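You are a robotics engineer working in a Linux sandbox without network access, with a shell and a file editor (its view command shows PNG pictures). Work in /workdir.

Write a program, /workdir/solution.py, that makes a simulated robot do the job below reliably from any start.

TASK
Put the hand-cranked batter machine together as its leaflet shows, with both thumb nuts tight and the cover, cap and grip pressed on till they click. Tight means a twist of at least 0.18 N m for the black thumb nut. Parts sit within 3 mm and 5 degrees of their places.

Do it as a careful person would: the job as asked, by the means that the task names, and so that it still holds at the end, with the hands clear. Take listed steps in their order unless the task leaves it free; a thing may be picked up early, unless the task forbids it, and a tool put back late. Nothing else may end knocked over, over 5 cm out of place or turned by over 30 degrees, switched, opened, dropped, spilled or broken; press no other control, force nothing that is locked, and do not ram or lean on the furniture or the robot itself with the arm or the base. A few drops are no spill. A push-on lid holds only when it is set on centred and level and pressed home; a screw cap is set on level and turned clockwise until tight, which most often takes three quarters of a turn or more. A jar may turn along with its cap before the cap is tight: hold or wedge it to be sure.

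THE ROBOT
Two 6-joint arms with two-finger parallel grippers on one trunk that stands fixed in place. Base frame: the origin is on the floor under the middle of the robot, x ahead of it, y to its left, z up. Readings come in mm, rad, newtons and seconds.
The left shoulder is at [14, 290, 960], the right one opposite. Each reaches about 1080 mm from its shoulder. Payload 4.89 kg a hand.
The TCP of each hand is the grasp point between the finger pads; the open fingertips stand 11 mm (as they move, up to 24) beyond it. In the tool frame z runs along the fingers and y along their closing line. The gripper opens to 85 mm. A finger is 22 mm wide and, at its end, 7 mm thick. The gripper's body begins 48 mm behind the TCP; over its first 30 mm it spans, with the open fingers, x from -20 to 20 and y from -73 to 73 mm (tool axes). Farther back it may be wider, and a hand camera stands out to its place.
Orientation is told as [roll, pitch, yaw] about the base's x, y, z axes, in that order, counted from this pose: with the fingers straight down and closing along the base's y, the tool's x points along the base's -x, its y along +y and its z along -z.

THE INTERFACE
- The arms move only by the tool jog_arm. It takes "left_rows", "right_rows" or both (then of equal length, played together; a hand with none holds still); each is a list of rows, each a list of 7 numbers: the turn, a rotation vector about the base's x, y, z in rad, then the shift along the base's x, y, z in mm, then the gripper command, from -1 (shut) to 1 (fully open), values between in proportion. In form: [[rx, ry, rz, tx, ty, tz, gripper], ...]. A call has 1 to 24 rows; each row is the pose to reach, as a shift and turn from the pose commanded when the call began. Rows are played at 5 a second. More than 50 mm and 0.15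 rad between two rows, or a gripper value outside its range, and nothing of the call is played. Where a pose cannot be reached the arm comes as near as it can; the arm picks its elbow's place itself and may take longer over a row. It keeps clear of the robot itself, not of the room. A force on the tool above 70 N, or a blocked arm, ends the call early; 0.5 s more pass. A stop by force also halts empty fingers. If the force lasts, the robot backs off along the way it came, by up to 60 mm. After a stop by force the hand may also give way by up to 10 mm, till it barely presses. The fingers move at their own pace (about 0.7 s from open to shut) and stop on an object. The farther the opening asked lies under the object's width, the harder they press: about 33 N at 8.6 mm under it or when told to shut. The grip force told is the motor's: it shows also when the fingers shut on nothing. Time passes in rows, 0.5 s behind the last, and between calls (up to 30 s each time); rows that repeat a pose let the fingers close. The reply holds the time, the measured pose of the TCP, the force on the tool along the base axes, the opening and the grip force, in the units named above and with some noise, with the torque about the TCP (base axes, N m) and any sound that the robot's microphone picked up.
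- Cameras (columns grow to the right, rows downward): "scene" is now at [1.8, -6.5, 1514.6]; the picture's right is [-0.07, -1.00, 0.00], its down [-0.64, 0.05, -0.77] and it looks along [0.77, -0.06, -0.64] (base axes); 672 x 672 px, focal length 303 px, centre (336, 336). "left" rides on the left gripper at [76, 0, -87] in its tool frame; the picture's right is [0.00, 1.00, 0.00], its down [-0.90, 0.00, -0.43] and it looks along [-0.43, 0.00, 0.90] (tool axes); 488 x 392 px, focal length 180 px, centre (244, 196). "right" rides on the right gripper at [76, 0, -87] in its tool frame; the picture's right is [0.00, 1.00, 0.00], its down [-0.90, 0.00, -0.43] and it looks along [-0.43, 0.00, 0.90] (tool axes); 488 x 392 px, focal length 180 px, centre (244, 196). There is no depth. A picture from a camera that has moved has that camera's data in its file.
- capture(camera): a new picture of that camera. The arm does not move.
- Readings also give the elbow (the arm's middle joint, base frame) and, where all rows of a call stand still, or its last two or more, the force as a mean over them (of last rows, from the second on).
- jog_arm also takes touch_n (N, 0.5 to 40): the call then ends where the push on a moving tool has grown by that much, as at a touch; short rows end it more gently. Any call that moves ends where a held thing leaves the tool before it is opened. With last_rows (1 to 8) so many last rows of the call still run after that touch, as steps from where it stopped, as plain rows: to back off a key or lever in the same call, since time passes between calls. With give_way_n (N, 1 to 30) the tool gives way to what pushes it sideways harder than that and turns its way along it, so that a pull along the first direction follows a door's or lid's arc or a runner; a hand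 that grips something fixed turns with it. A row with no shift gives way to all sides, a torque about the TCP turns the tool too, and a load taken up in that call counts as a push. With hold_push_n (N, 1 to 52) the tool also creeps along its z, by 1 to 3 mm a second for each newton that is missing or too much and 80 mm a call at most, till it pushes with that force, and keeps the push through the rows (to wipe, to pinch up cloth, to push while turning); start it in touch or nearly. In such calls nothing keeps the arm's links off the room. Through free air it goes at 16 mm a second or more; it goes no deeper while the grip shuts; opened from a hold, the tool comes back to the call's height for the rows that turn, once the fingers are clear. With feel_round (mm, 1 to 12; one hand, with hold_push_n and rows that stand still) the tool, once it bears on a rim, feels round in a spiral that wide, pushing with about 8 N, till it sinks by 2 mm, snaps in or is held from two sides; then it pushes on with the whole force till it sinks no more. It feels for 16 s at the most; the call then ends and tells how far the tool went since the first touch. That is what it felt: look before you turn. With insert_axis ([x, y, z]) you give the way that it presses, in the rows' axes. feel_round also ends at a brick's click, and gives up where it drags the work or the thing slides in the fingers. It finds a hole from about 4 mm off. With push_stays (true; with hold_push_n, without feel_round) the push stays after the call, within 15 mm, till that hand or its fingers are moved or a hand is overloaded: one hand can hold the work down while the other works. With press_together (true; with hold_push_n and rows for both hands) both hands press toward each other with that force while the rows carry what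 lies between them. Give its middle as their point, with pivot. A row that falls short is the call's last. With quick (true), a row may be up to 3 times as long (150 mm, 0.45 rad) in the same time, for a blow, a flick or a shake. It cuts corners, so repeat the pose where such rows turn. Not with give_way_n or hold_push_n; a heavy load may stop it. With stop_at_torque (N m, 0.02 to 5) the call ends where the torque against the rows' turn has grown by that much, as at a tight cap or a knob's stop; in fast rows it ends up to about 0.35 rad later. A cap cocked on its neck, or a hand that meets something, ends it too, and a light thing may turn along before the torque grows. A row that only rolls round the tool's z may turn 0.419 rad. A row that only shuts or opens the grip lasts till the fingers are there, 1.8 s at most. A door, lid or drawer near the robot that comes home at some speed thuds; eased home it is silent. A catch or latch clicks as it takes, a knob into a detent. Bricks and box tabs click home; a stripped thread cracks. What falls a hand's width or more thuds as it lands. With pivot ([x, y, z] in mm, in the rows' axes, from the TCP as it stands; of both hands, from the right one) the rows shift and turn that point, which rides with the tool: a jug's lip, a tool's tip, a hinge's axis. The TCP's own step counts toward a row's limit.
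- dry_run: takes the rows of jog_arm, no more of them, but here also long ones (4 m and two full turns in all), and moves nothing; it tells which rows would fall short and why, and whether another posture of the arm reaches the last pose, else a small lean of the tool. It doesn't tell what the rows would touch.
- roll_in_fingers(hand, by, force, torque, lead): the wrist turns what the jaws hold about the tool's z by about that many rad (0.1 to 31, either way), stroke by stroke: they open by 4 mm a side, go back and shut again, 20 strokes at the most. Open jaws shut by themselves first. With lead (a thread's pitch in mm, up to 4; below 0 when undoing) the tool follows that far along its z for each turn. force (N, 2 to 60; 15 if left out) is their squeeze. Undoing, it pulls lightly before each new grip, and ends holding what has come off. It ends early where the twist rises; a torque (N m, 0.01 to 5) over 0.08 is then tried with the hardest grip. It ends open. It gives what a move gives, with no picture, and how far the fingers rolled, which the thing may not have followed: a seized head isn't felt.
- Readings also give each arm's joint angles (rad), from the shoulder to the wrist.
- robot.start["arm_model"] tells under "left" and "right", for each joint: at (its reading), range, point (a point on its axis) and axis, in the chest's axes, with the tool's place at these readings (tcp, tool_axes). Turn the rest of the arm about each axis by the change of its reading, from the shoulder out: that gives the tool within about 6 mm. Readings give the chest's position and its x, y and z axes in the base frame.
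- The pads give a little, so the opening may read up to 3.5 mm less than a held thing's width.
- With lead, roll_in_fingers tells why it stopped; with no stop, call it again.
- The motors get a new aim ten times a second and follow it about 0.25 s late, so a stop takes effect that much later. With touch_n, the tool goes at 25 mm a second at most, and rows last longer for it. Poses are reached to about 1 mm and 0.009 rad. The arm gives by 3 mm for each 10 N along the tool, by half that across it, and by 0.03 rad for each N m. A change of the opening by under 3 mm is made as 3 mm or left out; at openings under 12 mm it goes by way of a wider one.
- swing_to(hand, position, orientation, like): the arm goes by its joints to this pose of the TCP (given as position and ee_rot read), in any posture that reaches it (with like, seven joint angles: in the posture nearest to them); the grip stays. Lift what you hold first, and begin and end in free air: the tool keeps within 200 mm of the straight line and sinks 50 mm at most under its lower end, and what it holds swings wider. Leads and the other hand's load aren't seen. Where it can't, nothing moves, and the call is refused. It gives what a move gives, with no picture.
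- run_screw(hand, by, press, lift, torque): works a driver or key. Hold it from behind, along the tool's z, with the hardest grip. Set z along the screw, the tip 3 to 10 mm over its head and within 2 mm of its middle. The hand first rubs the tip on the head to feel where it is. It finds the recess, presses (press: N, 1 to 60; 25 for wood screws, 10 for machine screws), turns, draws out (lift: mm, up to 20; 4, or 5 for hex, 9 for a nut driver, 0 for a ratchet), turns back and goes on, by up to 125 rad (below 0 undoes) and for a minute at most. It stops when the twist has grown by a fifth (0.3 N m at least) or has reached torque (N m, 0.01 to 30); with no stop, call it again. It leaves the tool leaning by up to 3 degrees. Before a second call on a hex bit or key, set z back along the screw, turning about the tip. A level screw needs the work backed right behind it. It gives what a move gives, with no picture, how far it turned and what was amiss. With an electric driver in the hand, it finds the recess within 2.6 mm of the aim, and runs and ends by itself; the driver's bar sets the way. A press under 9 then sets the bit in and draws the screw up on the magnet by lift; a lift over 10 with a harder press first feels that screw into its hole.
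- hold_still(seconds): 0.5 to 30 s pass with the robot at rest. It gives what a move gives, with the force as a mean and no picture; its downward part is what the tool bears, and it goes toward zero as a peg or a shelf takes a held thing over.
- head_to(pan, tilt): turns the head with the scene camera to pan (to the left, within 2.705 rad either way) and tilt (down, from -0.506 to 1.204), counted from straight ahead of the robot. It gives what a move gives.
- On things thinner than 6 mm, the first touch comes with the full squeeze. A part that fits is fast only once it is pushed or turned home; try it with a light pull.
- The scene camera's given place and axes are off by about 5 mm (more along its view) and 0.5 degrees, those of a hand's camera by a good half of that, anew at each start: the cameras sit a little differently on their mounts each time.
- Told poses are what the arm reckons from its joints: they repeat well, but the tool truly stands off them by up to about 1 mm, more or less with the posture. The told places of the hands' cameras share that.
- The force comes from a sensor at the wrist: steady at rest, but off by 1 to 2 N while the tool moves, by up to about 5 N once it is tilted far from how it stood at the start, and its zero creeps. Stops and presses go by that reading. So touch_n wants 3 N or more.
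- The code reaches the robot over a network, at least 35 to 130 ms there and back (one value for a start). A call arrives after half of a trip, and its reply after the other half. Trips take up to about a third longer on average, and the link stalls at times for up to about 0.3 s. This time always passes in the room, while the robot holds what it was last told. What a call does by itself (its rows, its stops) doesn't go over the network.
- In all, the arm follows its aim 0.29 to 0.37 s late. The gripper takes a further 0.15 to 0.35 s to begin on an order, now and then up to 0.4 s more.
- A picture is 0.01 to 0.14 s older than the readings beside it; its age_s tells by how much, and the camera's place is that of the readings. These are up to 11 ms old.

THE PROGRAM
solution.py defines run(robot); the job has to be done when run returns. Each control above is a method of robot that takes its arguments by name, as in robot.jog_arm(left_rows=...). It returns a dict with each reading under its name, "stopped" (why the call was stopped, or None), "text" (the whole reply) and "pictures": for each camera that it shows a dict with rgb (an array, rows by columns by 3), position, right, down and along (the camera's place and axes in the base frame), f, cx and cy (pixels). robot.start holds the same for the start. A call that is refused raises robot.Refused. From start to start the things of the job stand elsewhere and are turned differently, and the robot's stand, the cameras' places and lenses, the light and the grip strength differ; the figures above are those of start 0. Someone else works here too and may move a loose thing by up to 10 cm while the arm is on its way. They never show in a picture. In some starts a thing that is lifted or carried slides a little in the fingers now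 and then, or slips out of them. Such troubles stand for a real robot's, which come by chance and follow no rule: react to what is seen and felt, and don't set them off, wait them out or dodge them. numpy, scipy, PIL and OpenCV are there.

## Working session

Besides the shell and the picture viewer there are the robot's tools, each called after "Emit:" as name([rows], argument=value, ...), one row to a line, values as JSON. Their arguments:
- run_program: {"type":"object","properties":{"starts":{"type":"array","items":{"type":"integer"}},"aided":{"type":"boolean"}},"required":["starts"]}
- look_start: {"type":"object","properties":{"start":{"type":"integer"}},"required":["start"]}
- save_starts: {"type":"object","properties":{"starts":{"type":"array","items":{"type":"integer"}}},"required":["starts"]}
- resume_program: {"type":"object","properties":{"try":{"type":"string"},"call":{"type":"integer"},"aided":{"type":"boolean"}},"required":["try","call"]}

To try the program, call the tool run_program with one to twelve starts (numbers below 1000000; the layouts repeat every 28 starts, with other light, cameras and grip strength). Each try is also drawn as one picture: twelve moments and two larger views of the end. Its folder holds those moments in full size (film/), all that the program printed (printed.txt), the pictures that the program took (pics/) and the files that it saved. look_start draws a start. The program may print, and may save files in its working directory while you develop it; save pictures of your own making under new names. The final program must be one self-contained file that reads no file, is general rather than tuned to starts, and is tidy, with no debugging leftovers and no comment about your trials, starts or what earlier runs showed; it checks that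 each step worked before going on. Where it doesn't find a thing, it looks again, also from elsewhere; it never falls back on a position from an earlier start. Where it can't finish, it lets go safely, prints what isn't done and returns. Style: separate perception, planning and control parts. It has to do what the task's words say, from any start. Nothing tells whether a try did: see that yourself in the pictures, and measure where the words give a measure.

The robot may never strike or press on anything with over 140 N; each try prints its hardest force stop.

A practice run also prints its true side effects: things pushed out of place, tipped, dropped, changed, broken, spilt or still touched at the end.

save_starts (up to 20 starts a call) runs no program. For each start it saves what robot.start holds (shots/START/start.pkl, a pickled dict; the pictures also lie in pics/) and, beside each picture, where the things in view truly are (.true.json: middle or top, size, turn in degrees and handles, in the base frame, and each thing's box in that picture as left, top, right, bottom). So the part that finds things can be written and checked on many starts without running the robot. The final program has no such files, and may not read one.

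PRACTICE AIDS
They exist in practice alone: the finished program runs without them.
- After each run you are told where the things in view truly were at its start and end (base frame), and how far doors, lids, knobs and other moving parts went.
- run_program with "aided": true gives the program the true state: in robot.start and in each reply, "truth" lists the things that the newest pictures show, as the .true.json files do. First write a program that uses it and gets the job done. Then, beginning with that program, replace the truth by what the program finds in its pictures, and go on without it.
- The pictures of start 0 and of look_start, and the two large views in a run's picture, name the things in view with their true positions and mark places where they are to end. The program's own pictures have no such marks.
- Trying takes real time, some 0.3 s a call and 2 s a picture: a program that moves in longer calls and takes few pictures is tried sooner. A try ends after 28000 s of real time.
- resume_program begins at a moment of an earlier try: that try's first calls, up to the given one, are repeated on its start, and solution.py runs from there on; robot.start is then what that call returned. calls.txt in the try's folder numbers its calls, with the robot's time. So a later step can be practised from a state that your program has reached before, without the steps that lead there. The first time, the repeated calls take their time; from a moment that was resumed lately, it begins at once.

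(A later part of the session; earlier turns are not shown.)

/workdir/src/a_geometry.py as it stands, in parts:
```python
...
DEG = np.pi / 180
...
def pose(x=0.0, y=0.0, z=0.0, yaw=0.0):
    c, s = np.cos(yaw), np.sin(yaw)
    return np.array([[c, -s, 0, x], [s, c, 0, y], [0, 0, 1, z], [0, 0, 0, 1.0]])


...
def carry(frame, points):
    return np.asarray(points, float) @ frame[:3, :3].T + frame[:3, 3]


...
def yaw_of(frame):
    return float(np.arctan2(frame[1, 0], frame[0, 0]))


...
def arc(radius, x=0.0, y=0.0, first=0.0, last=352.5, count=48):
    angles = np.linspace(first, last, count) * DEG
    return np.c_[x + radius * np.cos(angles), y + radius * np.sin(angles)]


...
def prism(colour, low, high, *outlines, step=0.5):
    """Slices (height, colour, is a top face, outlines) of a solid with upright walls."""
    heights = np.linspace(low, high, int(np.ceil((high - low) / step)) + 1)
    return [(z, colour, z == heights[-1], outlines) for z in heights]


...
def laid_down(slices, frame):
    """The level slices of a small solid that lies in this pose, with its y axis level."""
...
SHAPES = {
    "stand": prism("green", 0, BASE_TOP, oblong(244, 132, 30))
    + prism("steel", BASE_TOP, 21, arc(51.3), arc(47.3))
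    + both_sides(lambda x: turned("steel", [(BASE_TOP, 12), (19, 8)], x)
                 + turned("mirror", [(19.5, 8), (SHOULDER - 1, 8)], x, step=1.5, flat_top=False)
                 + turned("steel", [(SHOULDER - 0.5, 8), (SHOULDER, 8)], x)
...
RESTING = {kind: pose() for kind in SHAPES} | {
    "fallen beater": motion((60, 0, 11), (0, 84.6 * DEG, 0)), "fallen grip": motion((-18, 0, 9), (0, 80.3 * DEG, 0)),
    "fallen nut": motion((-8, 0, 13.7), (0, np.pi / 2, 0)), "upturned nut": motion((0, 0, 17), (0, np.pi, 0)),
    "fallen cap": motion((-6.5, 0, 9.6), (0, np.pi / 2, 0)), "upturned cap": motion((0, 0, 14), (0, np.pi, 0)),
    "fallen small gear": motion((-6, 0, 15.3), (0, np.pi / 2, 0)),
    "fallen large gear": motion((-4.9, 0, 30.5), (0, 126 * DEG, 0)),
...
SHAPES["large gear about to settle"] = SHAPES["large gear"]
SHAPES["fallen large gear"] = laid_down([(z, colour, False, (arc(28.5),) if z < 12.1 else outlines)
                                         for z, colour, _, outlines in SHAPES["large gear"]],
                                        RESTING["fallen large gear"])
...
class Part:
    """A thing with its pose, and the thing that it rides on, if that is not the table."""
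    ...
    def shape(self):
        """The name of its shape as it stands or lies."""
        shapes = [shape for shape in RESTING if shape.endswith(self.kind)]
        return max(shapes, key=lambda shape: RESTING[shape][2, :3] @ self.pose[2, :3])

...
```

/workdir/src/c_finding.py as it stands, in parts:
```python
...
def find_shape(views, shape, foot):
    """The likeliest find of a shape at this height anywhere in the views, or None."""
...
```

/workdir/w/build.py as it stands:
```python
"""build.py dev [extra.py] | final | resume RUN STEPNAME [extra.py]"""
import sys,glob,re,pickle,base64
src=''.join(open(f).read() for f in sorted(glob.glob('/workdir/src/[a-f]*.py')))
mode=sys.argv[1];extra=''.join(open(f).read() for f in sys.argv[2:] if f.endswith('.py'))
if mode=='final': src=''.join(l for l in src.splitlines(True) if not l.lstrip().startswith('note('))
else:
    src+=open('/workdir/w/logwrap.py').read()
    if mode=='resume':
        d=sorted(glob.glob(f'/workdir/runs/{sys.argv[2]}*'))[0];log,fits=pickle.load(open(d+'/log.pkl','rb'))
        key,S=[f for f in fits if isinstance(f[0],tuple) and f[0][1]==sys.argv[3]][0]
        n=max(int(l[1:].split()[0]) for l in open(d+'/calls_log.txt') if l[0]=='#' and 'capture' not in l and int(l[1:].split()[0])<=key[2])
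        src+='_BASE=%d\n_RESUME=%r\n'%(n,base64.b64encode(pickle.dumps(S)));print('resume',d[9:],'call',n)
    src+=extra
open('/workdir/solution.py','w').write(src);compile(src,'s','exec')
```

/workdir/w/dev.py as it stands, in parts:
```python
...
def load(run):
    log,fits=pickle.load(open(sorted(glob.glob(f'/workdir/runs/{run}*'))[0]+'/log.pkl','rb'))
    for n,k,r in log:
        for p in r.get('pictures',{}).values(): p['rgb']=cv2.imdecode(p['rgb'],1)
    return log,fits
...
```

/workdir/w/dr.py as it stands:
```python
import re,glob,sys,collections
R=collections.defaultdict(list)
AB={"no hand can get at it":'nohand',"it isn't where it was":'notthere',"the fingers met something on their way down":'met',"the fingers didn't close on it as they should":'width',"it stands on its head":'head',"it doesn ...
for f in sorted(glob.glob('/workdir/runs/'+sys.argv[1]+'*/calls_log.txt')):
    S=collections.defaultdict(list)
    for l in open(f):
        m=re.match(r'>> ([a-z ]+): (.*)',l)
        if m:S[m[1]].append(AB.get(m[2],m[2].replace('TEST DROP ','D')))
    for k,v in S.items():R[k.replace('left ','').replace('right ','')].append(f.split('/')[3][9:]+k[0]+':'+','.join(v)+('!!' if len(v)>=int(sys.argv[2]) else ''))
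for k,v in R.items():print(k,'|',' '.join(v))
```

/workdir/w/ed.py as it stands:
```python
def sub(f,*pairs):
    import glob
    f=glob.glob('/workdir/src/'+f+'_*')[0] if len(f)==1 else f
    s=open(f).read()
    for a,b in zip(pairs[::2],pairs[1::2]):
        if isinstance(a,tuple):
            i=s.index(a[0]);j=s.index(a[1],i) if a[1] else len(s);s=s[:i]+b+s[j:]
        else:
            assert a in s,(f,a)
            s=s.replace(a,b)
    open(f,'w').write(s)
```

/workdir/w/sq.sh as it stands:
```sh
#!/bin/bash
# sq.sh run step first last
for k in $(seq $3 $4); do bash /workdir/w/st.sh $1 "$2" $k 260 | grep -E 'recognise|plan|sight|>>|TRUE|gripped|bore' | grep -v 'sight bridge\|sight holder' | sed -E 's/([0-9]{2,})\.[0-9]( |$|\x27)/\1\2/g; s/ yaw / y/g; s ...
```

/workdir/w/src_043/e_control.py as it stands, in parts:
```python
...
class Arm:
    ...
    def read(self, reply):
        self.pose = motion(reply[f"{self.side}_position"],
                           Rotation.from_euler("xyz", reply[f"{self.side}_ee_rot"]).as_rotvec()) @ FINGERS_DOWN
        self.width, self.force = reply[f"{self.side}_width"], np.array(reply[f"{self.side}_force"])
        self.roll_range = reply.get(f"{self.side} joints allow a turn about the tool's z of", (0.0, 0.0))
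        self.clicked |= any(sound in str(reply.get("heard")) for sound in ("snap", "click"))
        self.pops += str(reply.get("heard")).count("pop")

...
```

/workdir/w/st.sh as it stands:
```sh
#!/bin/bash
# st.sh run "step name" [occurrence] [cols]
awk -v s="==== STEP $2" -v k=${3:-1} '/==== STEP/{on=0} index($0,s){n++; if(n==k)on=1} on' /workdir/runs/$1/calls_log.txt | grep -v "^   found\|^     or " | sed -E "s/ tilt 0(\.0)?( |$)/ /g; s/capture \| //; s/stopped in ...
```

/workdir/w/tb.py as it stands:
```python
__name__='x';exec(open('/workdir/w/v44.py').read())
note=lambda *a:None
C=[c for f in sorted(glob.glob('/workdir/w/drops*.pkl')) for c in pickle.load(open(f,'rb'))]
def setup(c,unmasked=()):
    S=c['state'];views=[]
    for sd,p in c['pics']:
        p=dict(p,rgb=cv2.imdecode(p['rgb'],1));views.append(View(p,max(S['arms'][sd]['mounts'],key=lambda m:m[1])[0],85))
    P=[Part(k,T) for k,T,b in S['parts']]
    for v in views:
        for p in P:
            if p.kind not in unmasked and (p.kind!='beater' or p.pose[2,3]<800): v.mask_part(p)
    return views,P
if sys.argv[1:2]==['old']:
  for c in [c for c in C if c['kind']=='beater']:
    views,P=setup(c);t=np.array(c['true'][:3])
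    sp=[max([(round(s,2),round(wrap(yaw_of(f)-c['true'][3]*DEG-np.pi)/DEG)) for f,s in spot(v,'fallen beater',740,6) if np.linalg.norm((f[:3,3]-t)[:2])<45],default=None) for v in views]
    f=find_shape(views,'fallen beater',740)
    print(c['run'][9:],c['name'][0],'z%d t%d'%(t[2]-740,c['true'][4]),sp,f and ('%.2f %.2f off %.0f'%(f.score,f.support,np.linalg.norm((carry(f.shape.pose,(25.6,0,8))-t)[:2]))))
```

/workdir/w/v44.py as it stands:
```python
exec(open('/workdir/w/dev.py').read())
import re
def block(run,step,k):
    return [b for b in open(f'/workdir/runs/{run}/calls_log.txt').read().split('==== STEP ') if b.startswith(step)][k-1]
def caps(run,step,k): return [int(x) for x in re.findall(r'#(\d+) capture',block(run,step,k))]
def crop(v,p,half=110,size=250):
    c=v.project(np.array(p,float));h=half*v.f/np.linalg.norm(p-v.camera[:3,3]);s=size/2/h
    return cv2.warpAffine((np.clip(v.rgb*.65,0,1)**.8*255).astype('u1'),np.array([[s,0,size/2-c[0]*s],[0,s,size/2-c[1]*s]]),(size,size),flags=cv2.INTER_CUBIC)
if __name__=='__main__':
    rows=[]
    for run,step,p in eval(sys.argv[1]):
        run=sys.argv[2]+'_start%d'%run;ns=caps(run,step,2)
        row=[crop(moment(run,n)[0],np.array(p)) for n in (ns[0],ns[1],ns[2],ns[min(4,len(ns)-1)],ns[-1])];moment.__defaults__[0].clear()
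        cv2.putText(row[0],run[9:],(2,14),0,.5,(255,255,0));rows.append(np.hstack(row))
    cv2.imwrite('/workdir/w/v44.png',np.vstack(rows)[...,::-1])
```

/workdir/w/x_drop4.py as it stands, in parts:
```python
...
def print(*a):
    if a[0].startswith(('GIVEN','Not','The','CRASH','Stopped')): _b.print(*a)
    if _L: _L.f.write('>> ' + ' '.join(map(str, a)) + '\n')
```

View /workdir/w/t313.png

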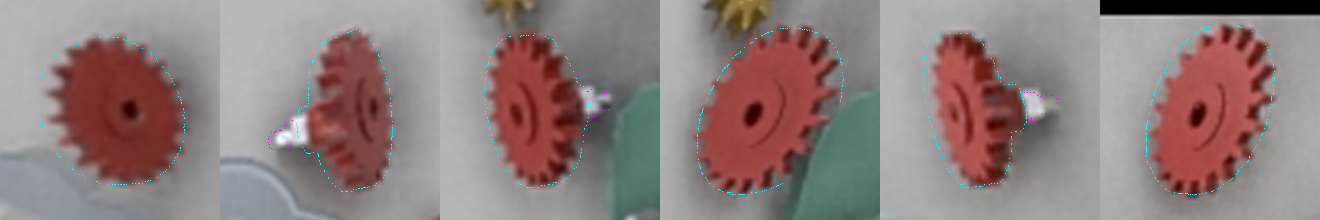

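```bash
cd /workdir && cat > w/tg4.py <<'EOF'
exec(open('/workdir/w/tb.py').read())
cs=[(c,setup(c,('large gear','small gear','nut','grip','cap','cover','crank'))[0]) for c in C if c['kind']=='large gear' and c['true'][4]>20]
K='fallen large gear'
for r,lo,hi in ((27.5,0,12),(26.5,0,12),(27.5,2,12),(27.5,2,10),(26.5,2,10),(28.5,2,10)):
    SHAPES[K]=laid_down(prism('red',lo,hi,arc(r))+prism('red',hi,12.1,arc(9))+SHAPES['large gear'][25:],RESTING[K])
    out=[]
    for c,views in cs:
        f=find_shape(views,K,740.);out.append('y%.0f %.2f %.2f %s'%(yaw_of(f.shape.pose)/DEG,f.score,f.support,(carry(f.shape.pose@RESTING[K],(0,0,24.5))-c['true'][:3]).round()[:2]))
    print(r,lo,hi,*out,sep=' | ',flush=True)
EOF
python w/tg4.py
```

```text
27.5 | 0 | 12 | y-95 0.44 0.53 [-2. -4.] | y98 0.28 0.55 [-1.  4.] | y82 0.27 0.44 [4. 4.]
26.5 | 0 | 12 | y-88 0.46 0.56 [-0. -4.] | y84 0.27 0.48 [3. 3.] | y83 0.25 0.48 [3. 4.]
27.5 | 2 | 12 | y-80 0.52 0.61 [ 2. -4.] | y99 0.34 0.57 [-1.  2.] | y96 0.34 0.65 [-1.  3.]
27.5 | 2 | 10 | y-83 0.54 0.63 [ 1. -4.] | y98 0.41 0.51 [-1.  2.] | y97 0.34 0.61 [-0.  3.]
26.5 | 2 | 10 | y-85 0.56 0.56 [ 0. -3.] | y100 0.36 0.52 [-0.  2.] | y98 0.32 0.54 [-0.  3.]
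28.5 | 2 | 10 | y-89 0.48 0.61 [-0. -4.] | y99 0.39 0.51 [-1.  2.] | y97 0.37 0.64 [-0.  3.]
```

```bash
cd /workdir && cat > /tmp/e6.py <<'EOF'
exec(open('w/ed.py').read())
sub('a','''(arc(28.5),) if z < 12.1 else outlines)
                                         for z, colour, _, outlines in SHAPES["large gear"]],''','''(arc(27.5),) if z < 12.1 else outlines)
                                         for z, colour, _, outlines in SHAPES["large gear"] if z >= 2],''')
EOF
python /tmp/e6.py && awk 'length>120 && !/note\(/' src/*.py; rm -rf w/src_046; cp -r src w/src_046; python w/build.py dev w/x_drop4.py
```

```text
(no output)
```

Emit:
run_program(starts=[311,313,314,315,318,319,320,321], aided=true)

```text
start 311: the program ran to its end; ended at 2425 s after 937 calls; force stops 0; side effects: cm knob on the floor; picture: runs/046_start311/film.png
truly, at the start (base frame, mm): batter machine stand middle [756.0, -25.0, 813.0], turned -90.0 degrees; enamel batter bowl middle [687.0, 260.0, 786.0], turned -100.0 degrees; gear bridge middle [890.0, 253.0, 762.0], turned -72.0 degrees; paddle beater middle [998.0, -322.0, 809.0], turned -90.0 degrees; small gear middle [652.0, -190.0, 746.0], turned -75.0 degrees; paddle beater middle [998.0, -403.0, 809.0], turned -90.0 degrees; small gear middle [744.0, -205.0, 746.0], turned -75.0 degrees; large gear middle [680.0, -329.0, 764.0], turned -114.0 degrees; crank arm middle [642.0, 109.0, 755.0], turned -68.0 degrees; black thumb nut middle [653.0, 19.0, 748.0], turned -101.0 degrees; black thumb nut middle [626.0, -71.0, 748.0], turned -86.0 degrees; gear cover middle [895.0, -255.0, 754.0], turned -81.0 degrees; red hub cap middle [885.0, -142.0, 747.0], turned -73.0 degrees; wooden crank grip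 middle [633.0, -130.0, 758.0], turned -82.0 degrees; beater holder middle [998.0, -362.0, 792.0], turned -90.0 degrees; samovar urn middle [786.0, -695.0, 796.0], turned -90.0 degrees
truly, at the end (base frame, mm): batter machine stand middle [755.0, -25.0, 813.0], turned -91.0 degrees; enamel batter bowl middle [755.0, -25.0, 802.0], turned -147.0 degrees; gear bridge middle [755.0, -25.0, 874.0], turned -91.0 degrees; paddle beater middle [755.0, 15.0, 839.0], turned -91.0 degrees; small gear middle [755.0, -67.0, 883.0], turned -90.0 degrees; paddle beater middle [755.0, -66.0, 839.0], turned -90.0 degrees; small gear middle [755.0, 15.0, 883.0], turned 90.0 degrees; large gear middle [755.0, -25.0, 898.0], turned -91.0 degrees; crank arm middle [754.0, -51.0, 918.0], turned -91.0 degrees; black thumb nut middle [675.0, -19.0, 748.0], turned -158.0 degrees; black thumb nut middle [754.0, -129.0, 882.0], turned -149.0 degrees; gear cover middle [755.0, -25.0, 888.0], turned -90.0 degrees; red hub cap middle [755.0, -25.0, 921.0], turned 91.0 degrees
GIVEN UP the left thumb nut failed 8 times
GIVEN UP the grip failed 8 times
Not done: left thumb nut, grip

start 313: the program ran to its end; ended at 2029 s after 876 calls; force stops 0; side effects: cm knob on the floor; picture: runs/046_start313/film.png
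truly, at the start (base frame, mm): batter machine stand middle [765.0, -35.0, 813.0], turned -81.0 degrees; enamel batter bowl middle [690.0, 238.0, 786.0], turned -93.0 degrees; gear bridge middle [903.0, 259.0, 762.0], turned -107.0 degrees; paddle beater middle [944.0, -342.0, 809.0], turned -84.0 degrees; small gear middle [635.0, -203.0, 746.0], turned -93.0 degrees; paddle beater middle [953.0, -423.0, 809.0], turned -84.0 degrees; small gear middle [696.0, -208.0, 746.0], turned -80.0 degrees; large gear middle [641.0, -295.0, 764.0], turned -69.0 degrees; crank arm middle [650.0, 87.0, 755.0], turned -89.0 degrees; black thumb nut middle [638.0, 9.0, 748.0], turned -94.0 degrees; black thumb nut middle [628.0, -60.0, 748.0], turned -88.0 degrees; gear cover middle [773.0, -319.0, 754.0], turned -62.0 degrees; red hub cap middle [922.0, -187.0, 747.0], turned -85.0 degrees; wooden crank grip middle [641.0, -156.0, 758.0], turned -86.0 degrees; drying rest middle [903.0, 259.0, 746.0], turned -107.0 degrees
truly, at the end (base frame, mm): batter machine stand middle [765.0, -35.0, 813.0], turned -81.0 degrees; enamel batter bowl middle [765.0, -34.0, 802.0], turned -115.0 degrees; gear bridge middle [765.0, -35.0, 874.0], turned -80.0 degrees; paddle beater middle [758.0, 4.0, 839.0], turned 100.0 degrees; small gear middle [771.0, -76.0, 883.0], turned -80.0 degrees; paddle beater middle [771.0, -75.0, 839.0], turned 100.0 degrees; small gear middle [758.0, 5.0, 883.0], turned 100.0 degrees; large gear middle [765.0, -35.0, 898.0], turned -80.0 degrees; crank arm middle [769.0, -61.0, 918.0], turned -80.0 degrees; black thumb nut middle [748.0, 68.0, 882.0], turned 174.0 degrees; black thumb nut middle [782.0, -137.0, 882.0], turned -108.0 degrees; gear cover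 middle [765.0, -35.0, 888.0], turned -80.0 degrees; red hub cap middle [765.0, -35.0, 921.0], turned 144.0 degrees
GIVEN UP the grip failed 8 times
Not done: grip

start 314: the program ran to its end; ended at 1788 s after 703 calls; force stops 0; side effects: none; picture: runs/046_start314/film.png
truly, at the start (base frame, mm): batter machine stand middle [763.0, -2.0, 813.0], turned -90.0 degrees; enamel batter bowl middle [709.0, 260.0, 786.0], turned -78.0 degrees; gear bridge middle [900.0, 213.0, 762.0], turned -92.0 degrees; paddle beater middle [881.0, -335.0, 809.0], turned -95.0 degrees; small gear middle [630.0, -199.0, 746.0], turned -82.0 degrees; paddle beater middle [875.0, -416.0, 809.0], turned -95.0 degrees; small gear middle [787.0, -164.0, 746.0], turned -89.0 degrees; large gear middle [685.0, -329.0, 764.0], turned -84.0 degrees; crank arm middle [613.0, 106.0, 755.0], turned -102.0 degrees; black thumb nut middle [654.0, -1.0, 748.0], turned -103.0 degrees; black thumb nut middle [653.0, -56.0, 748.0], turned -101.0 degrees; gear cover middle [898.0, -207.0, 754.0], turned -77.0 degrees; red hub cap middle [699.0, -242.0, 747.0], turned -122.0 degrees; wooden crank grip middle [605.0, -53.0, 758.0], turned -94.0 degrees; beater holder middle [878.0, -376.0, 792.0], turned -95.0 degrees; drying rest middle [900.0, 213.0, 746.0], turned -92.0 degrees
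truly, at the end (base frame, mm): batter machine stand middle [763.0, -2.0, 813.0], turned -90.0 degrees; enamel batter bowl middle [762.0, -3.0, 802.0], turned -79.0 degrees; gear bridge middle [763.0, -2.0, 874.0], turned -90.0 degrees; paddle beater middle [764.0, 38.0, 839.0], turned -83.0 degrees; small gear middle [762.0, -43.0, 883.0], turned -88.0 degrees; paddle beater middle [763.0, -43.0, 839.0], turned 91.0 degrees; small gear middle [763.0, 38.0, 883.0], turned 94.0 degrees; large gear middle [763.0, -2.0, 898.0], turned -91.0 degrees; crank arm middle [763.0, -28.0, 918.0], turned -89.0 degrees; black thumb nut middle [763.0, 102.0, 882.0], turned -110.0 degrees; black thumb nut middle [764.0, -106.0, 882.0], turned -122.0 degrees; gear cover middle [763.0, -2.0, 888.0], turned -94.0 degrees; red hub cap middle [763.0, -3.0, 921.0], turned 150.0 degrees; wooden crank grip middle [672.0, -134.0, 758.0], turned 79.0 degrees; beater holder middle [878.0, -376.0, 792.0], turned -94.0 degrees; batter machine leaflet middle [1097.0, -94.0, 873.0], turned -89.0 degrees
GIVEN UP the grip failed 8 times
Stopped: there is no way there
Not done: grip

start 315: the program ran to its end; ended at 1752 s after 695 calls; force stops 0; side effects: none; picture: runs/046_start315/film.png
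truly, at the start (base frame, mm): batter machine stand middle [806.0, -52.0, 813.0], turned -92.0 degrees; enamel batter bowl middle [680.0, 216.0, 786.0], turned -88.0 degrees; gear bridge middle [877.0, 276.0, 762.0], turned -86.0 degrees; paddle beater middle [919.0, -241.0, 809.0], turned -103.0 degrees; small gear middle [665.0, -203.0, 746.0], turned -106.0 degrees; paddle beater middle [901.0, -321.0, 809.0], turned -103.0 degrees; small gear middle [721.0, -228.0, 746.0], turned -88.0 degrees; large gear middle [675.0, -348.0, 764.0], turned -100.0 degrees; crank arm middle [701.0, 24.0, 755.0], turned -95.0 degrees; black thumb nut middle [690.0, -117.0, 748.0], turned -93.0 degrees; black thumb nut middle [622.0, -6.0, 748.0], turned -91.0 degrees; gear cover middle [765.0, -331.0, 754.0], turned -88.0 degrees; red hub cap middle [812.0, -238.0, 747.0], turned -118.0 degrees; wooden crank grip middle [627.0, -122.0, 758.0], turned -76.0 degrees; drying rest middle [877.0, 276.0, 746.0], turned -86.0 degrees
truly, at the end (base frame, mm): batter machine stand middle [806.0, -52.0, 813.0], turned -92.0 degrees; enamel batter bowl middle [806.0, -51.0, 802.0], turned -58.0 degrees; gear bridge middle [807.0, -52.0, 874.0], turned -92.0 degrees; paddle beater middle [809.0, -11.0, 839.0], turned 88.0 degrees; small gear middle [806.0, -93.0, 883.0], turned -92.0 degrees; paddle beater middle [806.0, -92.0, 839.0], turned 88.0 degrees; small gear middle [809.0, -11.0, 883.0], turned 88.0 degrees; large gear middle [807.0, -53.0, 898.0], turned -92.0 degrees; crank arm middle [806.0, -79.0, 918.0], turned -92.0 degrees; black thumb nut middle [802.0, -155.0, 882.0], turned -130.0 degrees; black thumb nut middle [810.0, 52.0, 882.0], turned 1.0 degrees; gear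 cover middle [807.0, -52.0, 888.0], turned -92.0 degrees; wooden crank grip middle [805.0, -108.0, 930.0], turned 172.0 degrees
GIVEN UP the cap failed 8 times
Not done: cap

start 318: the program ran to its end; ended at 1847 s after 756 calls; force stops 0; side effects: none; picture: runs/046_start318/film.png
truly, at the start (base frame, mm): batter machine stand middle [823.0, -25.0, 813.0], turned -95.0 degrees; enamel batter bowl middle [740.0, 216.0, 786.0], turned -84.0 degrees; gear bridge middle [905.0, 260.0, 762.0], turned -88.0 degrees; paddle beater middle [956.0, -325.0, 809.0], turned -73.0 degrees; small gear middle [704.0, -100.0, 746.0], turned -103.0 degrees; paddle beater middle [980.0, -403.0, 809.0], turned -73.0 degrees; small gear middle [659.0, -233.0, 746.0], turned -97.0 degrees; large gear middle [648.0, -319.0, 764.0], turned -109.0 degrees; crank arm middle [703.0, 68.0, 755.0], turned -69.0 degrees; black thumb nut middle [700.0, -33.0, 748.0], turned -70.0 degrees; black thumb nut middle [613.0, 7.0, 748.0], turned -77.0 degrees; gear cover middle [798.0, -344.0, 754.0], turned -75.0 degrees; red hub cap middle [868.0, -204.0, 747.0], turned -78.0 degrees; wooden crank grip middle [653.0, -77.0, 758.0], turned -84.0 degrees; drying rest middle [905.0, 260.0, 746.0], turned -88.0 degrees
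truly, at the end (base frame, mm): batter machine stand middle [823.0, -24.0, 813.0], turned -95.0 degrees; enamel batter bowl middle [823.0, -25.0, 802.0], turned -52.0 degrees; gear bridge middle [823.0, -24.0, 874.0], turned -95.0 degrees; paddle beater middle [827.0, 17.0, 839.0], turned 82.0 degrees; small gear middle [827.0, 18.0, 883.0], turned 81.0 degrees; paddle beater middle [819.0, -63.0, 839.0], turned -95.0 degrees; small gear middle [819.0, -64.0, 883.0], turned -95.0 degrees; large gear middle [822.0, -24.0, 899.0], turned -95.0 degrees; crank arm middle [820.0, -50.0, 918.0], turned -95.0 degrees; black thumb nut middle [833.0, 79.0, 882.0], turned -160.0 degrees; black thumb nut middle [813.0, -128.0, 882.0], turned -98.0 degrees; gear cover middle [823.0, -24.0, 888.0], turned -95.0 degrees; red hub cap middle [822.0, -24.0, 922.0], turned -94.0 degrees; wooden crank grip middle [818.0, -79.0, 930.0], turned 155.0 degrees
The batter machine is together.

start 319: the program ran to its end; ended at 2560 s after 1018 calls; force stops 0; side effects: none; picture: runs/046_start319/film.png
truly, at the start (base frame, mm): batter machine stand middle [782.0, -22.0, 813.0], turned -89.0 degrees; enamel batter bowl middle [699.0, 274.0, 786.0], turned -77.0 degrees; gear bridge middle [926.0, 110.0, 762.0], turned -82.0 degrees; paddle beater middle [922.0, -321.0, 809.0], turned -62.0 degrees; small gear middle [634.0, -210.0, 746.0], turned -87.0 degrees; paddle beater middle [960.0, -392.0, 809.0], turned -62.0 degrees; small gear middle [742.0, -185.0, 746.0], turned -84.0 degrees; large gear middle [654.0, -319.0, 764.0], turned -120.0 degrees; crank arm middle [659.0, 68.0, 755.0], turned -111.0 degrees; black thumb nut middle [652.0, -9.0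, 748.0], turned -121.0 degrees; black thumb nut middle [667.0, -69.0, 748.0], turned -97.0 degrees; gear cover middle [760.0, -334.0, 754.0], turned -85.0 degrees; wooden crank grip middle [684.0, -215.0, 758.0], turned -114.0 degrees; beater holder middle [941.0, -357.0, 792.0], turned -62.0 degrees; drying rest middle [926.0, 110.0, 746.0], turned -82.0 degrees
truly, at the end (base frame, mm): batter machine stand middle [782.0, -22.0, 813.0], turned -89.0 degrees; enamel batter bowl middle [781.0, -23.0, 802.0], turned -123.0 degrees; gear bridge middle [782.0, -22.0, 874.0], turned -89.0 degrees; paddle beater middle [782.0, 18.0, 839.0], turned 94.0 degrees; small gear middle [782.0, -64.0, 883.0], turned -83.0 degrees; paddle beater middle [782.0, -63.0, 839.0], turned 94.0 degrees; small gear middle [782.0, 19.0, 883.0], turned 95.0 degrees; large gear middle [782.0, -22.0, 898.0], turned -96.0 degrees; crank arm middle [778.0, -48.0, 918.0], turned -99.0 degrees; black thumb nut middle [781.0, 82.0, 882.0], turned 106.0 degrees; black thumb nut middle [783.0, -126.0, 882.0], turned -99.0 degrees; gear cover middle [782.0, -22.0, 888.0], turned -90.0 degrees; red hub cap middle [782.0, -22.0, 921.0], turned -103.0 degrees; wooden crank grip middle [746.0, -274.0, 752.0], turned -16.0 degrees
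GIVEN UP the grip failed 8 times
Not done: grip

start 320: the program ran to its end; ended at 752 s after 285 calls; force stops 0; side effects: cm beater1 is still touched; picture: runs/046_start320/film.png
truly, at the start (base frame, mm): batter machine stand middle [760.0, 12.0, 813.0], turned -88.0 degrees; enamel batter bowl middle [713.0, 273.0, 786.0], turned -109.0 degrees; gear bridge middle [905.0, 159.0, 762.0], turned -101.0 degrees; paddle beater middle [922.0, -293.0, 809.0], turned -86.0 degrees; small gear middle [629.0, -199.0, 746.0], turned -82.0 degrees; paddle beater middle [928.0, -374.0, 809.0], turned -86.0 degrees; small gear middle [704.0, -179.0, 746.0], turned -59.0 degrees; large gear middle [650.0, -283.0, 764.0], turned -102.0 degrees; crank arm middle [642.0, 101.0, 755.0], turned -85.0 degrees; black thumb nut middle [652.0, 24.0, 748.0], turned -100.0 degrees; black thumb nut middle [762.0, -155.0, 748.0], turned -89.0 degrees; gear cover middle [801.0, -364.0, 754.0], turned -73.0 degrees; red hub cap middle [882.0, -225.0, 747.0], turned -118.0 degrees; wooden crank grip middle [746.0, -235.0, 758.0], turned -64.0 degrees
truly, at the end (base frame, mm): batter machine stand middle [760.0, 12.0, 813.0], turned -88.0 degrees; enamel batter bowl middle [761.0, 12.0, 802.0], turned -93.0 degrees; gear bridge middle [761.0, 11.0, 874.0], turned -88.0 degrees; paddle beater middle [674.0, -321.0, 808.0], turned 8.0 degrees; small gear middle [629.0, -199.0, 746.0], turned -82.0 degrees; paddle beater middle [928.0, -374.0, 809.0], turned -86.0 degrees; small gear middle [704.0, -179.0, 746.0], turned -59.0 degrees; large gear middle [650.0, -283.0, 764.0], turned -102.0 degrees; black thumb nut middle [757.0, 116.0, 882.0], turned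 -112.0 degrees; black thumb nut middle [763.0, -92.0, 882.0], turned -179.0 degrees; gear cover middle [801.0, -364.0, 754.0], turned -73.0 degrees; red hub cap middle [882.0, -225.0, 747.0], turned -118.0 degrees; wooden crank grip middle [746.0, -235.0, 758.0], turned -64.0 degrees; beater holder middle [925.0, -333.0, 792.0], turned -86.0 degrees; samovar urn middle [786.0, -695.0, 796.0], turned -90.0 degrees
GIVEN UP the left beater failed 8 times
Stopped: the hand didn't get there
Stopped: the hand didn't get there
Not done: left beater, right beater, left small gear, right small gear, large gear, cover, crank, cap, grip

start 321: the program ran to its end; ended at 1757 s after 760 calls; force stops 0; side effects: none; picture: runs/046_start321/film.png
truly, at the start (base frame, mm): batter machine stand middle [757.0, -2.0, 813.0], turned -91.0 degrees; enamel batter bowl middle [705.0, 251.0, 786.0], turned -95.0 degrees; gear bridge middle [918.0, 135.0, 762.0], turned -83.0 degrees; paddle beater middle [905.0, -229.0, 809.0], turned -71.0 degrees; small gear middle [611.0, -206.0, 746.0], turned -90.0 degrees; paddle beater middle [930.0, -306.0, 809.0], turned -71.0 degrees; small gear middle [771.0, -164.0, 746.0], turned -101.0 degrees; large gear middle [667.0, -287.0, 764.0], turned -92.0 degrees; crank arm middle [603.0, 11.0, 755.0], turned -89.0 degrees; black thumb nut middle [654.0, 97.0, 748.0], turned -105.0 degrees; black thumb nut middle [715.0, -173.0, 748.0], turned -88.0 degrees; gear cover middle [795.0, -318.0, 754.0], turned -89.0 degrees; wooden crank grip middle [658.0, -123.0, 758.0], turned -88.0 degrees; beater holder middle [917.0, -268.0, 792.0], turned -71.0 degrees
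truly, at the end (base frame, mm): batter machine stand middle [757.0, -2.0, 813.0], turned -91.0 degrees; enamel batter bowl middle [756.0, -3.0, 802.0], turned -129.0 degrees; gear bridge middle [757.0, -3.0, 874.0], turned -91.0 degrees; paddle beater middle [758.0, 38.0, 839.0], turned -91.0 degrees; small gear middle [756.0, -43.0, 883.0], turned -91.0 degrees; paddle beater middle [756.0, -43.0, 839.0], turned -90.0 degrees; small gear middle [758.0, 39.0, 883.0], turned 90.0 degrees; large gear middle [757.0, -3.0, 899.0], turned -92.0 degrees; crank arm middle [756.0, -29.0, 918.0], turned -92.0 degrees; black thumb nut middle [759.0, 102.0, 882.0], turned -119.0 degrees; black thumb nut middle [755.0, -106.0, 882.0], turned 108.0 degrees; gear cover middle [757.0, -3.0, 888.0], turned -90.0 degrees; red hub cap middle [757.0, -3.0, 922.0], turned 164.0 degrees; wooden crank grip middle [755.0, -58.0, 930.0], turned 139.0 degrees
The batter machine is together.
```

```bash
cd /workdir; python w/dr.py 046 8 | sed "s/the hand didn't get there/nothere2/g"; echo 320; bash w/st.sh 046_start320 "left beater" 2 230 | tail -14;  bash w/st.sh 046_start320 "left beater" 3 260 | tail -4
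```

```text
bowl | 311b:D0 314b:D4 320b:D4,SLIP
bridge | 311b:D1,SLIP 313b:D3 314b:SLIP 318b:D2,SLIP 321b:D2
thumb nut | 311l:D1,nohand,nohand,nohand,nohand,nohand,width,nohand!! 313l:D1,head 315l:D1,head 318l:D4 319l:D1,head 319r:D3 320r:D0 321l:D3 321r:D4,head,cantset,head,cantset,head
beater | 311l:D0 313l:D0 313r:D0 314l:D1,SLIP,SLIP 314r:D1 315l:D0 315r:D0 318l:D0,nogo 318r:D1 319l:D1,cantset 319r:D1,nogo,nogo,nogo,it is stuck 320l:D1,met,nothere2,nothere2,nothere2,nothere2,nothere2,nothere2!! 321l:D0 321r:the holder isn't where it was,D1
small gear | 311r:D3 313r:D1 319r:D0 321r:D3
cover | 311c:D2 314c:nohand,nohand,nohand,nohand 318c:D2 319c:D3
crank | 311c:D4 313c:D1 314c:D4,SLIP 315c:D2,met 318c:D1 319c:D2 321c:D4
cap | 311c:D4,width,width,head 313c:D2,head,cantset,notthere 314c:D4,head 315c:D4,nohand,nohand,nohand,nohand,nohand,nohand,nohand!! 318c:D1,width 319c:D1 321c:D0
grip | 311g:D3,notthere,notthere,notthere,notthere,notthere,notthere,notthere!! 313g:D2,notthere,notthere,notthere,notthere,notthere,notthere,notthere!! 314g:D4,width,noway,noway,noway,noway,noway,noway!! 315g:D0 318g:D0 319g:D0,it doesn't click,notthere,nogo,cantset,nohand,nohand,nohand!! 321g:D3
large gear | 315l:D3 318l:D1 321l:D3
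320
#232 TRUE 956,-211 z731 yaw 143 tilt 89 | TRUE 928,-374 z752 yaw -86 
 machine 0.8 760.8 10.0 864.0 yaw -88.5 
 beater fits | 977.7 -184.5 751.0 yaw 50.2 tilt 87.3 0.75 | 977.8 -184.5 751.0 yaw 50.2 tilt 87.2 0.75 | 978.0 -184.5 751.0 yaw 50.1 tilt 87.0 0.75 | 923.4 -62.7 850.1 yaw -137.6 tilt 93.4 0.11
 plan fallen beater ('right', 24) 988.2 -171.9 768.9 yaw -129.8 tilt 21.3 room 4 cost 21.1 set 609.5 -380.0 769.7 yaw -0.0 tilt 24.0
#233 l10 p 519.9,399.8,1029.8 r 0.007 F -0.6,0,0.3 Tz-0.02 w84.8 
#234 r1 p 520.1,-399.7,1030 r 0.002 F 0.5,0,0 Tz0.03 w85.2 
#235 r1 p 520.1,-399.7,1030 r 0.002 F 0.6,-0.1,0.2 Tz0.03 w24.4 
#236 r18 p 988.2,-171.5,813.6 r -0.003,0.37,-2.267 F 0.3,0,0.3 Tz0.02 w24.4 
#237 TRUE 956,-211 z731 yaw 143 tilt 89
 sight beater 979.2 -184.8 750.9 yaw 46.3 tilt 87.3 q 0.41 moved 1.6
#238 r1 p 990.1,-172.1,803.7 r -0.002,0.372,-2.302 F 0.3,-0.1,0.6 Tz0.04 w24.4 
#239 r7 touch_=8.0 p 990.4,-172.3,776.4 r 0.002,0.373,-2.3 F 0.1,-0.2,-0.6 Tz0.01 w24.4 {'touch'}
#240 r4 p 990.3,-173.3,820.7 r 0.002,0.373,-2.3 F 0.2,0.5,0 Tz-0.01 w24.4 
>> left beater: the fingers met something on their way down
 gripped beater 625.4 -380.6 751.0 yaw 179.9 tilt 84.7 q 0.67 nominal 625.8 -381.1 751.0 yaw 179.4 tilt 84.7
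#277 l3 touch_=12.0 p 590.4,-380,782.3 r 0.002,0.82,3.119 F -0.3,-0.8,-0.1 Tz0.05 w10.0 
#278 l22 p 608.8,-330.5,838 r 0.009,0.663,-2.983 F -0.1,-1.3,0.1 Tz0.08 w10.0 {'left hand out of reach, approached as fa': 'row 3 (row 3: the arm would meet the other arm; short by 6.0 mm and 0.017 rad)'}
>> left beater: the hand didn't get there
```

```bash
cd /workdir && for s in 311 313 314 319; do echo "== $s"; bash w/sq.sh 046_start$s "grip" 2 4 130 | head -18; done
```

```text
== 311
#688	TRUE -149,-1091 z-7 y-35 t80
 plan grip ('right', 49) 754 -78 954 y-0.3 room 18 cost -0.5 set 754 -78 951 y14 
 sight grip 747 -76 915 y-0.3 q 0.10 moved 7.2
>> grip: it isn't where it was
#724	TRUE -149,-1091 z-7 y-35 t80
 plan grip ('right', 49) 754 -78 954 y-0.3 room 18 cost -0.5 set 754 -78 951 y14 
 sight grip 746 -76 915 y-0.3 q 0.15 moved 7.6
>> grip: it isn't where it was
#760	TRUE -149,-1091 z-7 y-35 t80
 plan grip ('right', 49) 754 -78 954 y-0.4 room 17 cost -0.4 set 754 -78 951 y-0.4 
 sight grip 746 -76 915 y-0.4 q 0.12 moved 7.6
>> grip: it isn't where it was
== 313
#625	TRUE 424,996 z-7 y154 t80
 plan grip ('right', 49) 773 -88 954 y-35 room 19 cost 0.0 set 773 -88 951 y9.4 
 sight grip 778 -87 915 y-35 q 0.00 moved 5.2
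>> grip: it isn't where it was
#663	TRUE 424,996 z-7 y154 t80
 plan grip ('right', 49) 773 -88 954 y54 room 20 cost 0.0 set 773 -88 951 y9.4 
 sight grip 762 -90 915 y54 q 0.00 moved 11
>> grip: it isn't where it was
#699	TRUE 424,996 z-7 y154 t80
 plan grip ('right', 49) 773 -88 954 y54 room 20 cost 0.0 set 773 -88 951 y9.3 
 sight grip 765 -94 915 y54 q 0.00 moved 9.4
>> grip: it isn't where it was
== 314
#670	TRUE 672,-134 z740 y79 t180
 recognise fallen grip 659 -115 749 y-58 t80 -> False
 plan fallen grip ('right', 39) 678 -147 767 y-58 t42 room 11 cost 7.5 set 750 -60 951 y15 t38
 sight grip 683 -114 749 y-121 t80 q 0.58 moved 24
 plan fallen grip ('right', 49) 664 -145 767 y-121 t42 room 23 cost 5.4 set 750 -60 951 y15 t38
 sight grip 690 -147 749 y146 t80 q 0.48 moved 33
 plan fallen grip ('right', 39) 660 -127 767 y146 t42 room 9 cost 9.2 set 750 -60 951 y15 t38
 sight grip 663 -112 749 y-72 t80 q 0.45 moved 44
 plan fallen grip ('right', 49) 675 -147 767 y-72 t42 room 9 cost 8.2 set 750 -60 951 y15 t38
 sight grip 692 -145 749 y153 t80 q 0.31 moved 43
>> grip: the fingers didn't close on it as they should
>> grip: there is no way there
>> grip: there is no way there
>> grip: there is no way there
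>> grip: there is no way there
>> grip: there is no way there
>> grip: there is no way there
>> GIVEN UP the grip failed 8 times
== 319
#833	TRUE 627,-200 z733 y-85 t139
 recognise fallen grip 633 -220 749 y118 t80 -> ('fallen grip', '645 -202 749 y170 t80')
 plan fallen grip ('right', 49) 612 -196 768 y-9.9 t33 room 89 cost 5.1 set 781 -91 948 y-90 t47
 sight grip 647 -207 749 y160 t80 q 0.69 moved 4.8
 plan fallen grip ('right', 49) 615 -196 768 y-19 t33 room 86 cost 4.7 set 781 -91 948 y-90 t47
 sight grip 646 -209 749 y154 t80 q 0.60 moved 2.5
 plan fallen grip ('right', 49) 616 -194 768 y-26 t33 room 84 cost 4.8 set 781 -91 948 y-90 t47
 sight grip 644 -211 749 y148 t80 q 0.59 moved 2.7
#855	TRUE 628,-200 z733 y-86 t139
 gripped grip 643 -211 749 y150 t80 q 0.13 
#858	TRUE 783,-83 z959 y163 t60
>> grip: it doesn't click
 plan grip ('right', 49) 782 -79 949 y-88 t2.0 room 20 cost -0.2 set 783 -78 949 y16 t2.0
#888	TRUE 997,-117 z734 y-122 t80
 sight grip 785 -69 910 y91 t2.0 q 0.00 moved 9.2
>> grip: it isn't where it was
#892	TRUE 997,-117 z734 y-122 t80
 recognise fallen grip 979 -120 749 y4.6 t80 -> ('fallen grip', '979 -118 749 y3.6 t80')
```

```bash
cd /workdir; cat > w/t46.py <<'EOF'
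__name__='x';exec(open('/workdir/w/v44.py').read())
def state(run,step,k):
    log,fits=pickle.load(open(f'runs/{run}/log.pkl','rb'));S=[f[1] for f in fits if isinstance(f[0],tuple) and f[0][1]==step][k]
    P=[Part(k,T) for k,T,b in S['parts']];print(run,step,*['%s(%.0f,%.0f,%.0f)'%(p.shape(),*p.pose[:3,3]) for i,p in enumerate(P) if i not in S['machine'][1:]]);return P
if sys.argv[1:]==['a']:
  state('046_start314','cover',0);state('046_start314','cover',3);state('046_start314','crank',0)
  state('046_start311','left thumb nut',2);state('046_start315','cap',2)
EOF
python w/t46.py a; bash w/sq.sh 046_start315 cap 2 2; bash w/sq.sh 046_start311 "left thumb nut" 2 2;  bash w/sq.sh 046_start311 "left thumb nut" 7 7; bash w/sq.sh 046_start314 cover 1 5 | head -14; bash w/sq.sh 046_start315 "large gear" 2 2;  bash w/sq.sh 046_start321 "right thumb nut" 3 3
```

```text
046_start314 cover leaflet(996,-94,740) stand(762,-2,740) holder(877,-376,740) grip(604,-53,740) cap(698,-242,740) cover(958,-197,740) crank(616,130,740) rest(899,214,740)
046_start314 cover leaflet(996,-94,740) stand(762,-2,740) holder(877,-376,740) grip(604,-53,740) cap(698,-242,740) cover(967,-193,740) crank(616,130,740) rest(899,214,740)
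046_start314 crank leaflet(996,-94,740) stand(762,-2,740) holder(877,-376,740) grip(604,-54,740) cap(698,-242,740) crank(616,131,740) rest(899,214,740)
046_start311 left thumb nut leaflet(1050,-40,740) stand(755,-24,740) holder(997,-361,740) large gear(680,-329,740) small gear(651,-190,740) nut(626,-72,740) grip(632,-131,740) cap(884,-141,740) cover(893,-255,740) crank(610,195,740) nut(675,-19,740) small gear(745,-205,740) rest(890,255,740) beater(997,-320,844) beater(997,-401,844)
046_start315 cap leaflet(966,44,740) stand(807,-52,740) holder(910,-280,740) grip(627,-121,740) fallen cap(1040,-181,750) rest(877,275,740)
#544	TRUE 1033,-184 z736 y104 t90
 recognise fallen cap 1040 -179 749 y5.4 t90 -> ('fallen cap', '1040 -181 749 y13 t90')
>> cap: no hand can get at it
#121	TRUE 675,-19 z740 y-158 t180 | TRUE 626,-71 z740 y-86 
 recognise nut 675 -18 740 y0.0 -> ('nut', '550 -11 756 y0.0 t0.0')
>> left thumb nut: no hand can get at it
#183	TRUE 675,-19 z740 y-158 t180 | TRUE 626,-71 z740 y-86 
 recognise nut 675 -18 740 y0.0 -> ('nut', '627 -68 749 y-0.6 t7.1')
 plan nut ('left', 51.5) 631 -66 780 y-0.6 t7.1 room 8 cost 5.7 set 755 80 906 y-15 
 sight nut 620 -71 749 y-0.6 t7.1 q 0.63 moved 7.5
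 bore 0.94
 plan nut ('left', 51.5) 624 -68 781 y-15 t7.1 room 10 cost 2.7 set 755 80 906 y-15 
 sight nut 620 -70 749 y-15 t7.1 q 0.68 moved 1.3
 bore 0.91
>> left thumb nut: the fingers didn't close on it as they should
 plan cover ('right', 56) 957 -241 775 y-90 t15 room 10 cost 15 set 762 -47 909 y-89 t15
#415	TRUE 967,-193 z740 y-81 
 sight cover 967 -193 740 y-88 q 0.47 moved 9.5
>> cover: no hand can get at it
#419	TRUE 967,-193 z740 y-81 
>> cover: no hand can get at it
#431	TRUE 967,-193 z740 y-81 
>> cover: no hand can get at it
#441	TRUE 967,-193 z740 y-81 
>> cover: no hand can get at it
#451	TRUE 967,-193 z740 y-81 
 plan cover ('right', 85.0) 964 -191 775 y-58 t30 room 4 cost 19 set 761 -0.5 908 y-65 t25
 sight cover 969 -194 741 y-80 t5.6 q 0.43 moved 1.1
 gripped cover 969 -193 741 y-80 t5.5 q 0.47 
#375	TRUE 703,-290 z740 y-98 
 recognise large gear 703 -289 740 y2.4 -> ('large gear', '703 -289 740 y2.2 t0.0')
 plan large gear ('right', 34) 703 -289 795 y2.2 room 17 cost 0.8 set 806 -52 929 y-92 
 sight large gear 703 -289 740 y2.3 q 0.57 moved 0.4
 plan large gear ('right', 34) 703 -289 795 y-7.7 room 20 cost -0.4 set 806 -52 929 y-2.2 
 sight large gear 703 -289 740 y-97 q 0.59 moved 0.5
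 gripped large gear 703 -288 740 y-97 q 0.66 
#400	TRUE 825,-53 z922 y-93 
#404	TRUE 807,-52 z874 y-93 t1
#407	TRUE 807,-53 z874 y-93 
 plan upturned nut ('left', 51.5) 717 -286 769 y-0.0 t22 room 20 cost 12 set 684 249 758 y45 t68
#175	TRUE 759,102 z874 y-119 | TRUE 721,-286 z740 y71 t180
 sight nut 720 -286 757 y-0.0 t180 q 0.87 moved 2.1
 gripped nut 719 -286 757 y-0.0 t179 q 0.91 
>> right thumb nut: the hand can't set it in as it is held
```

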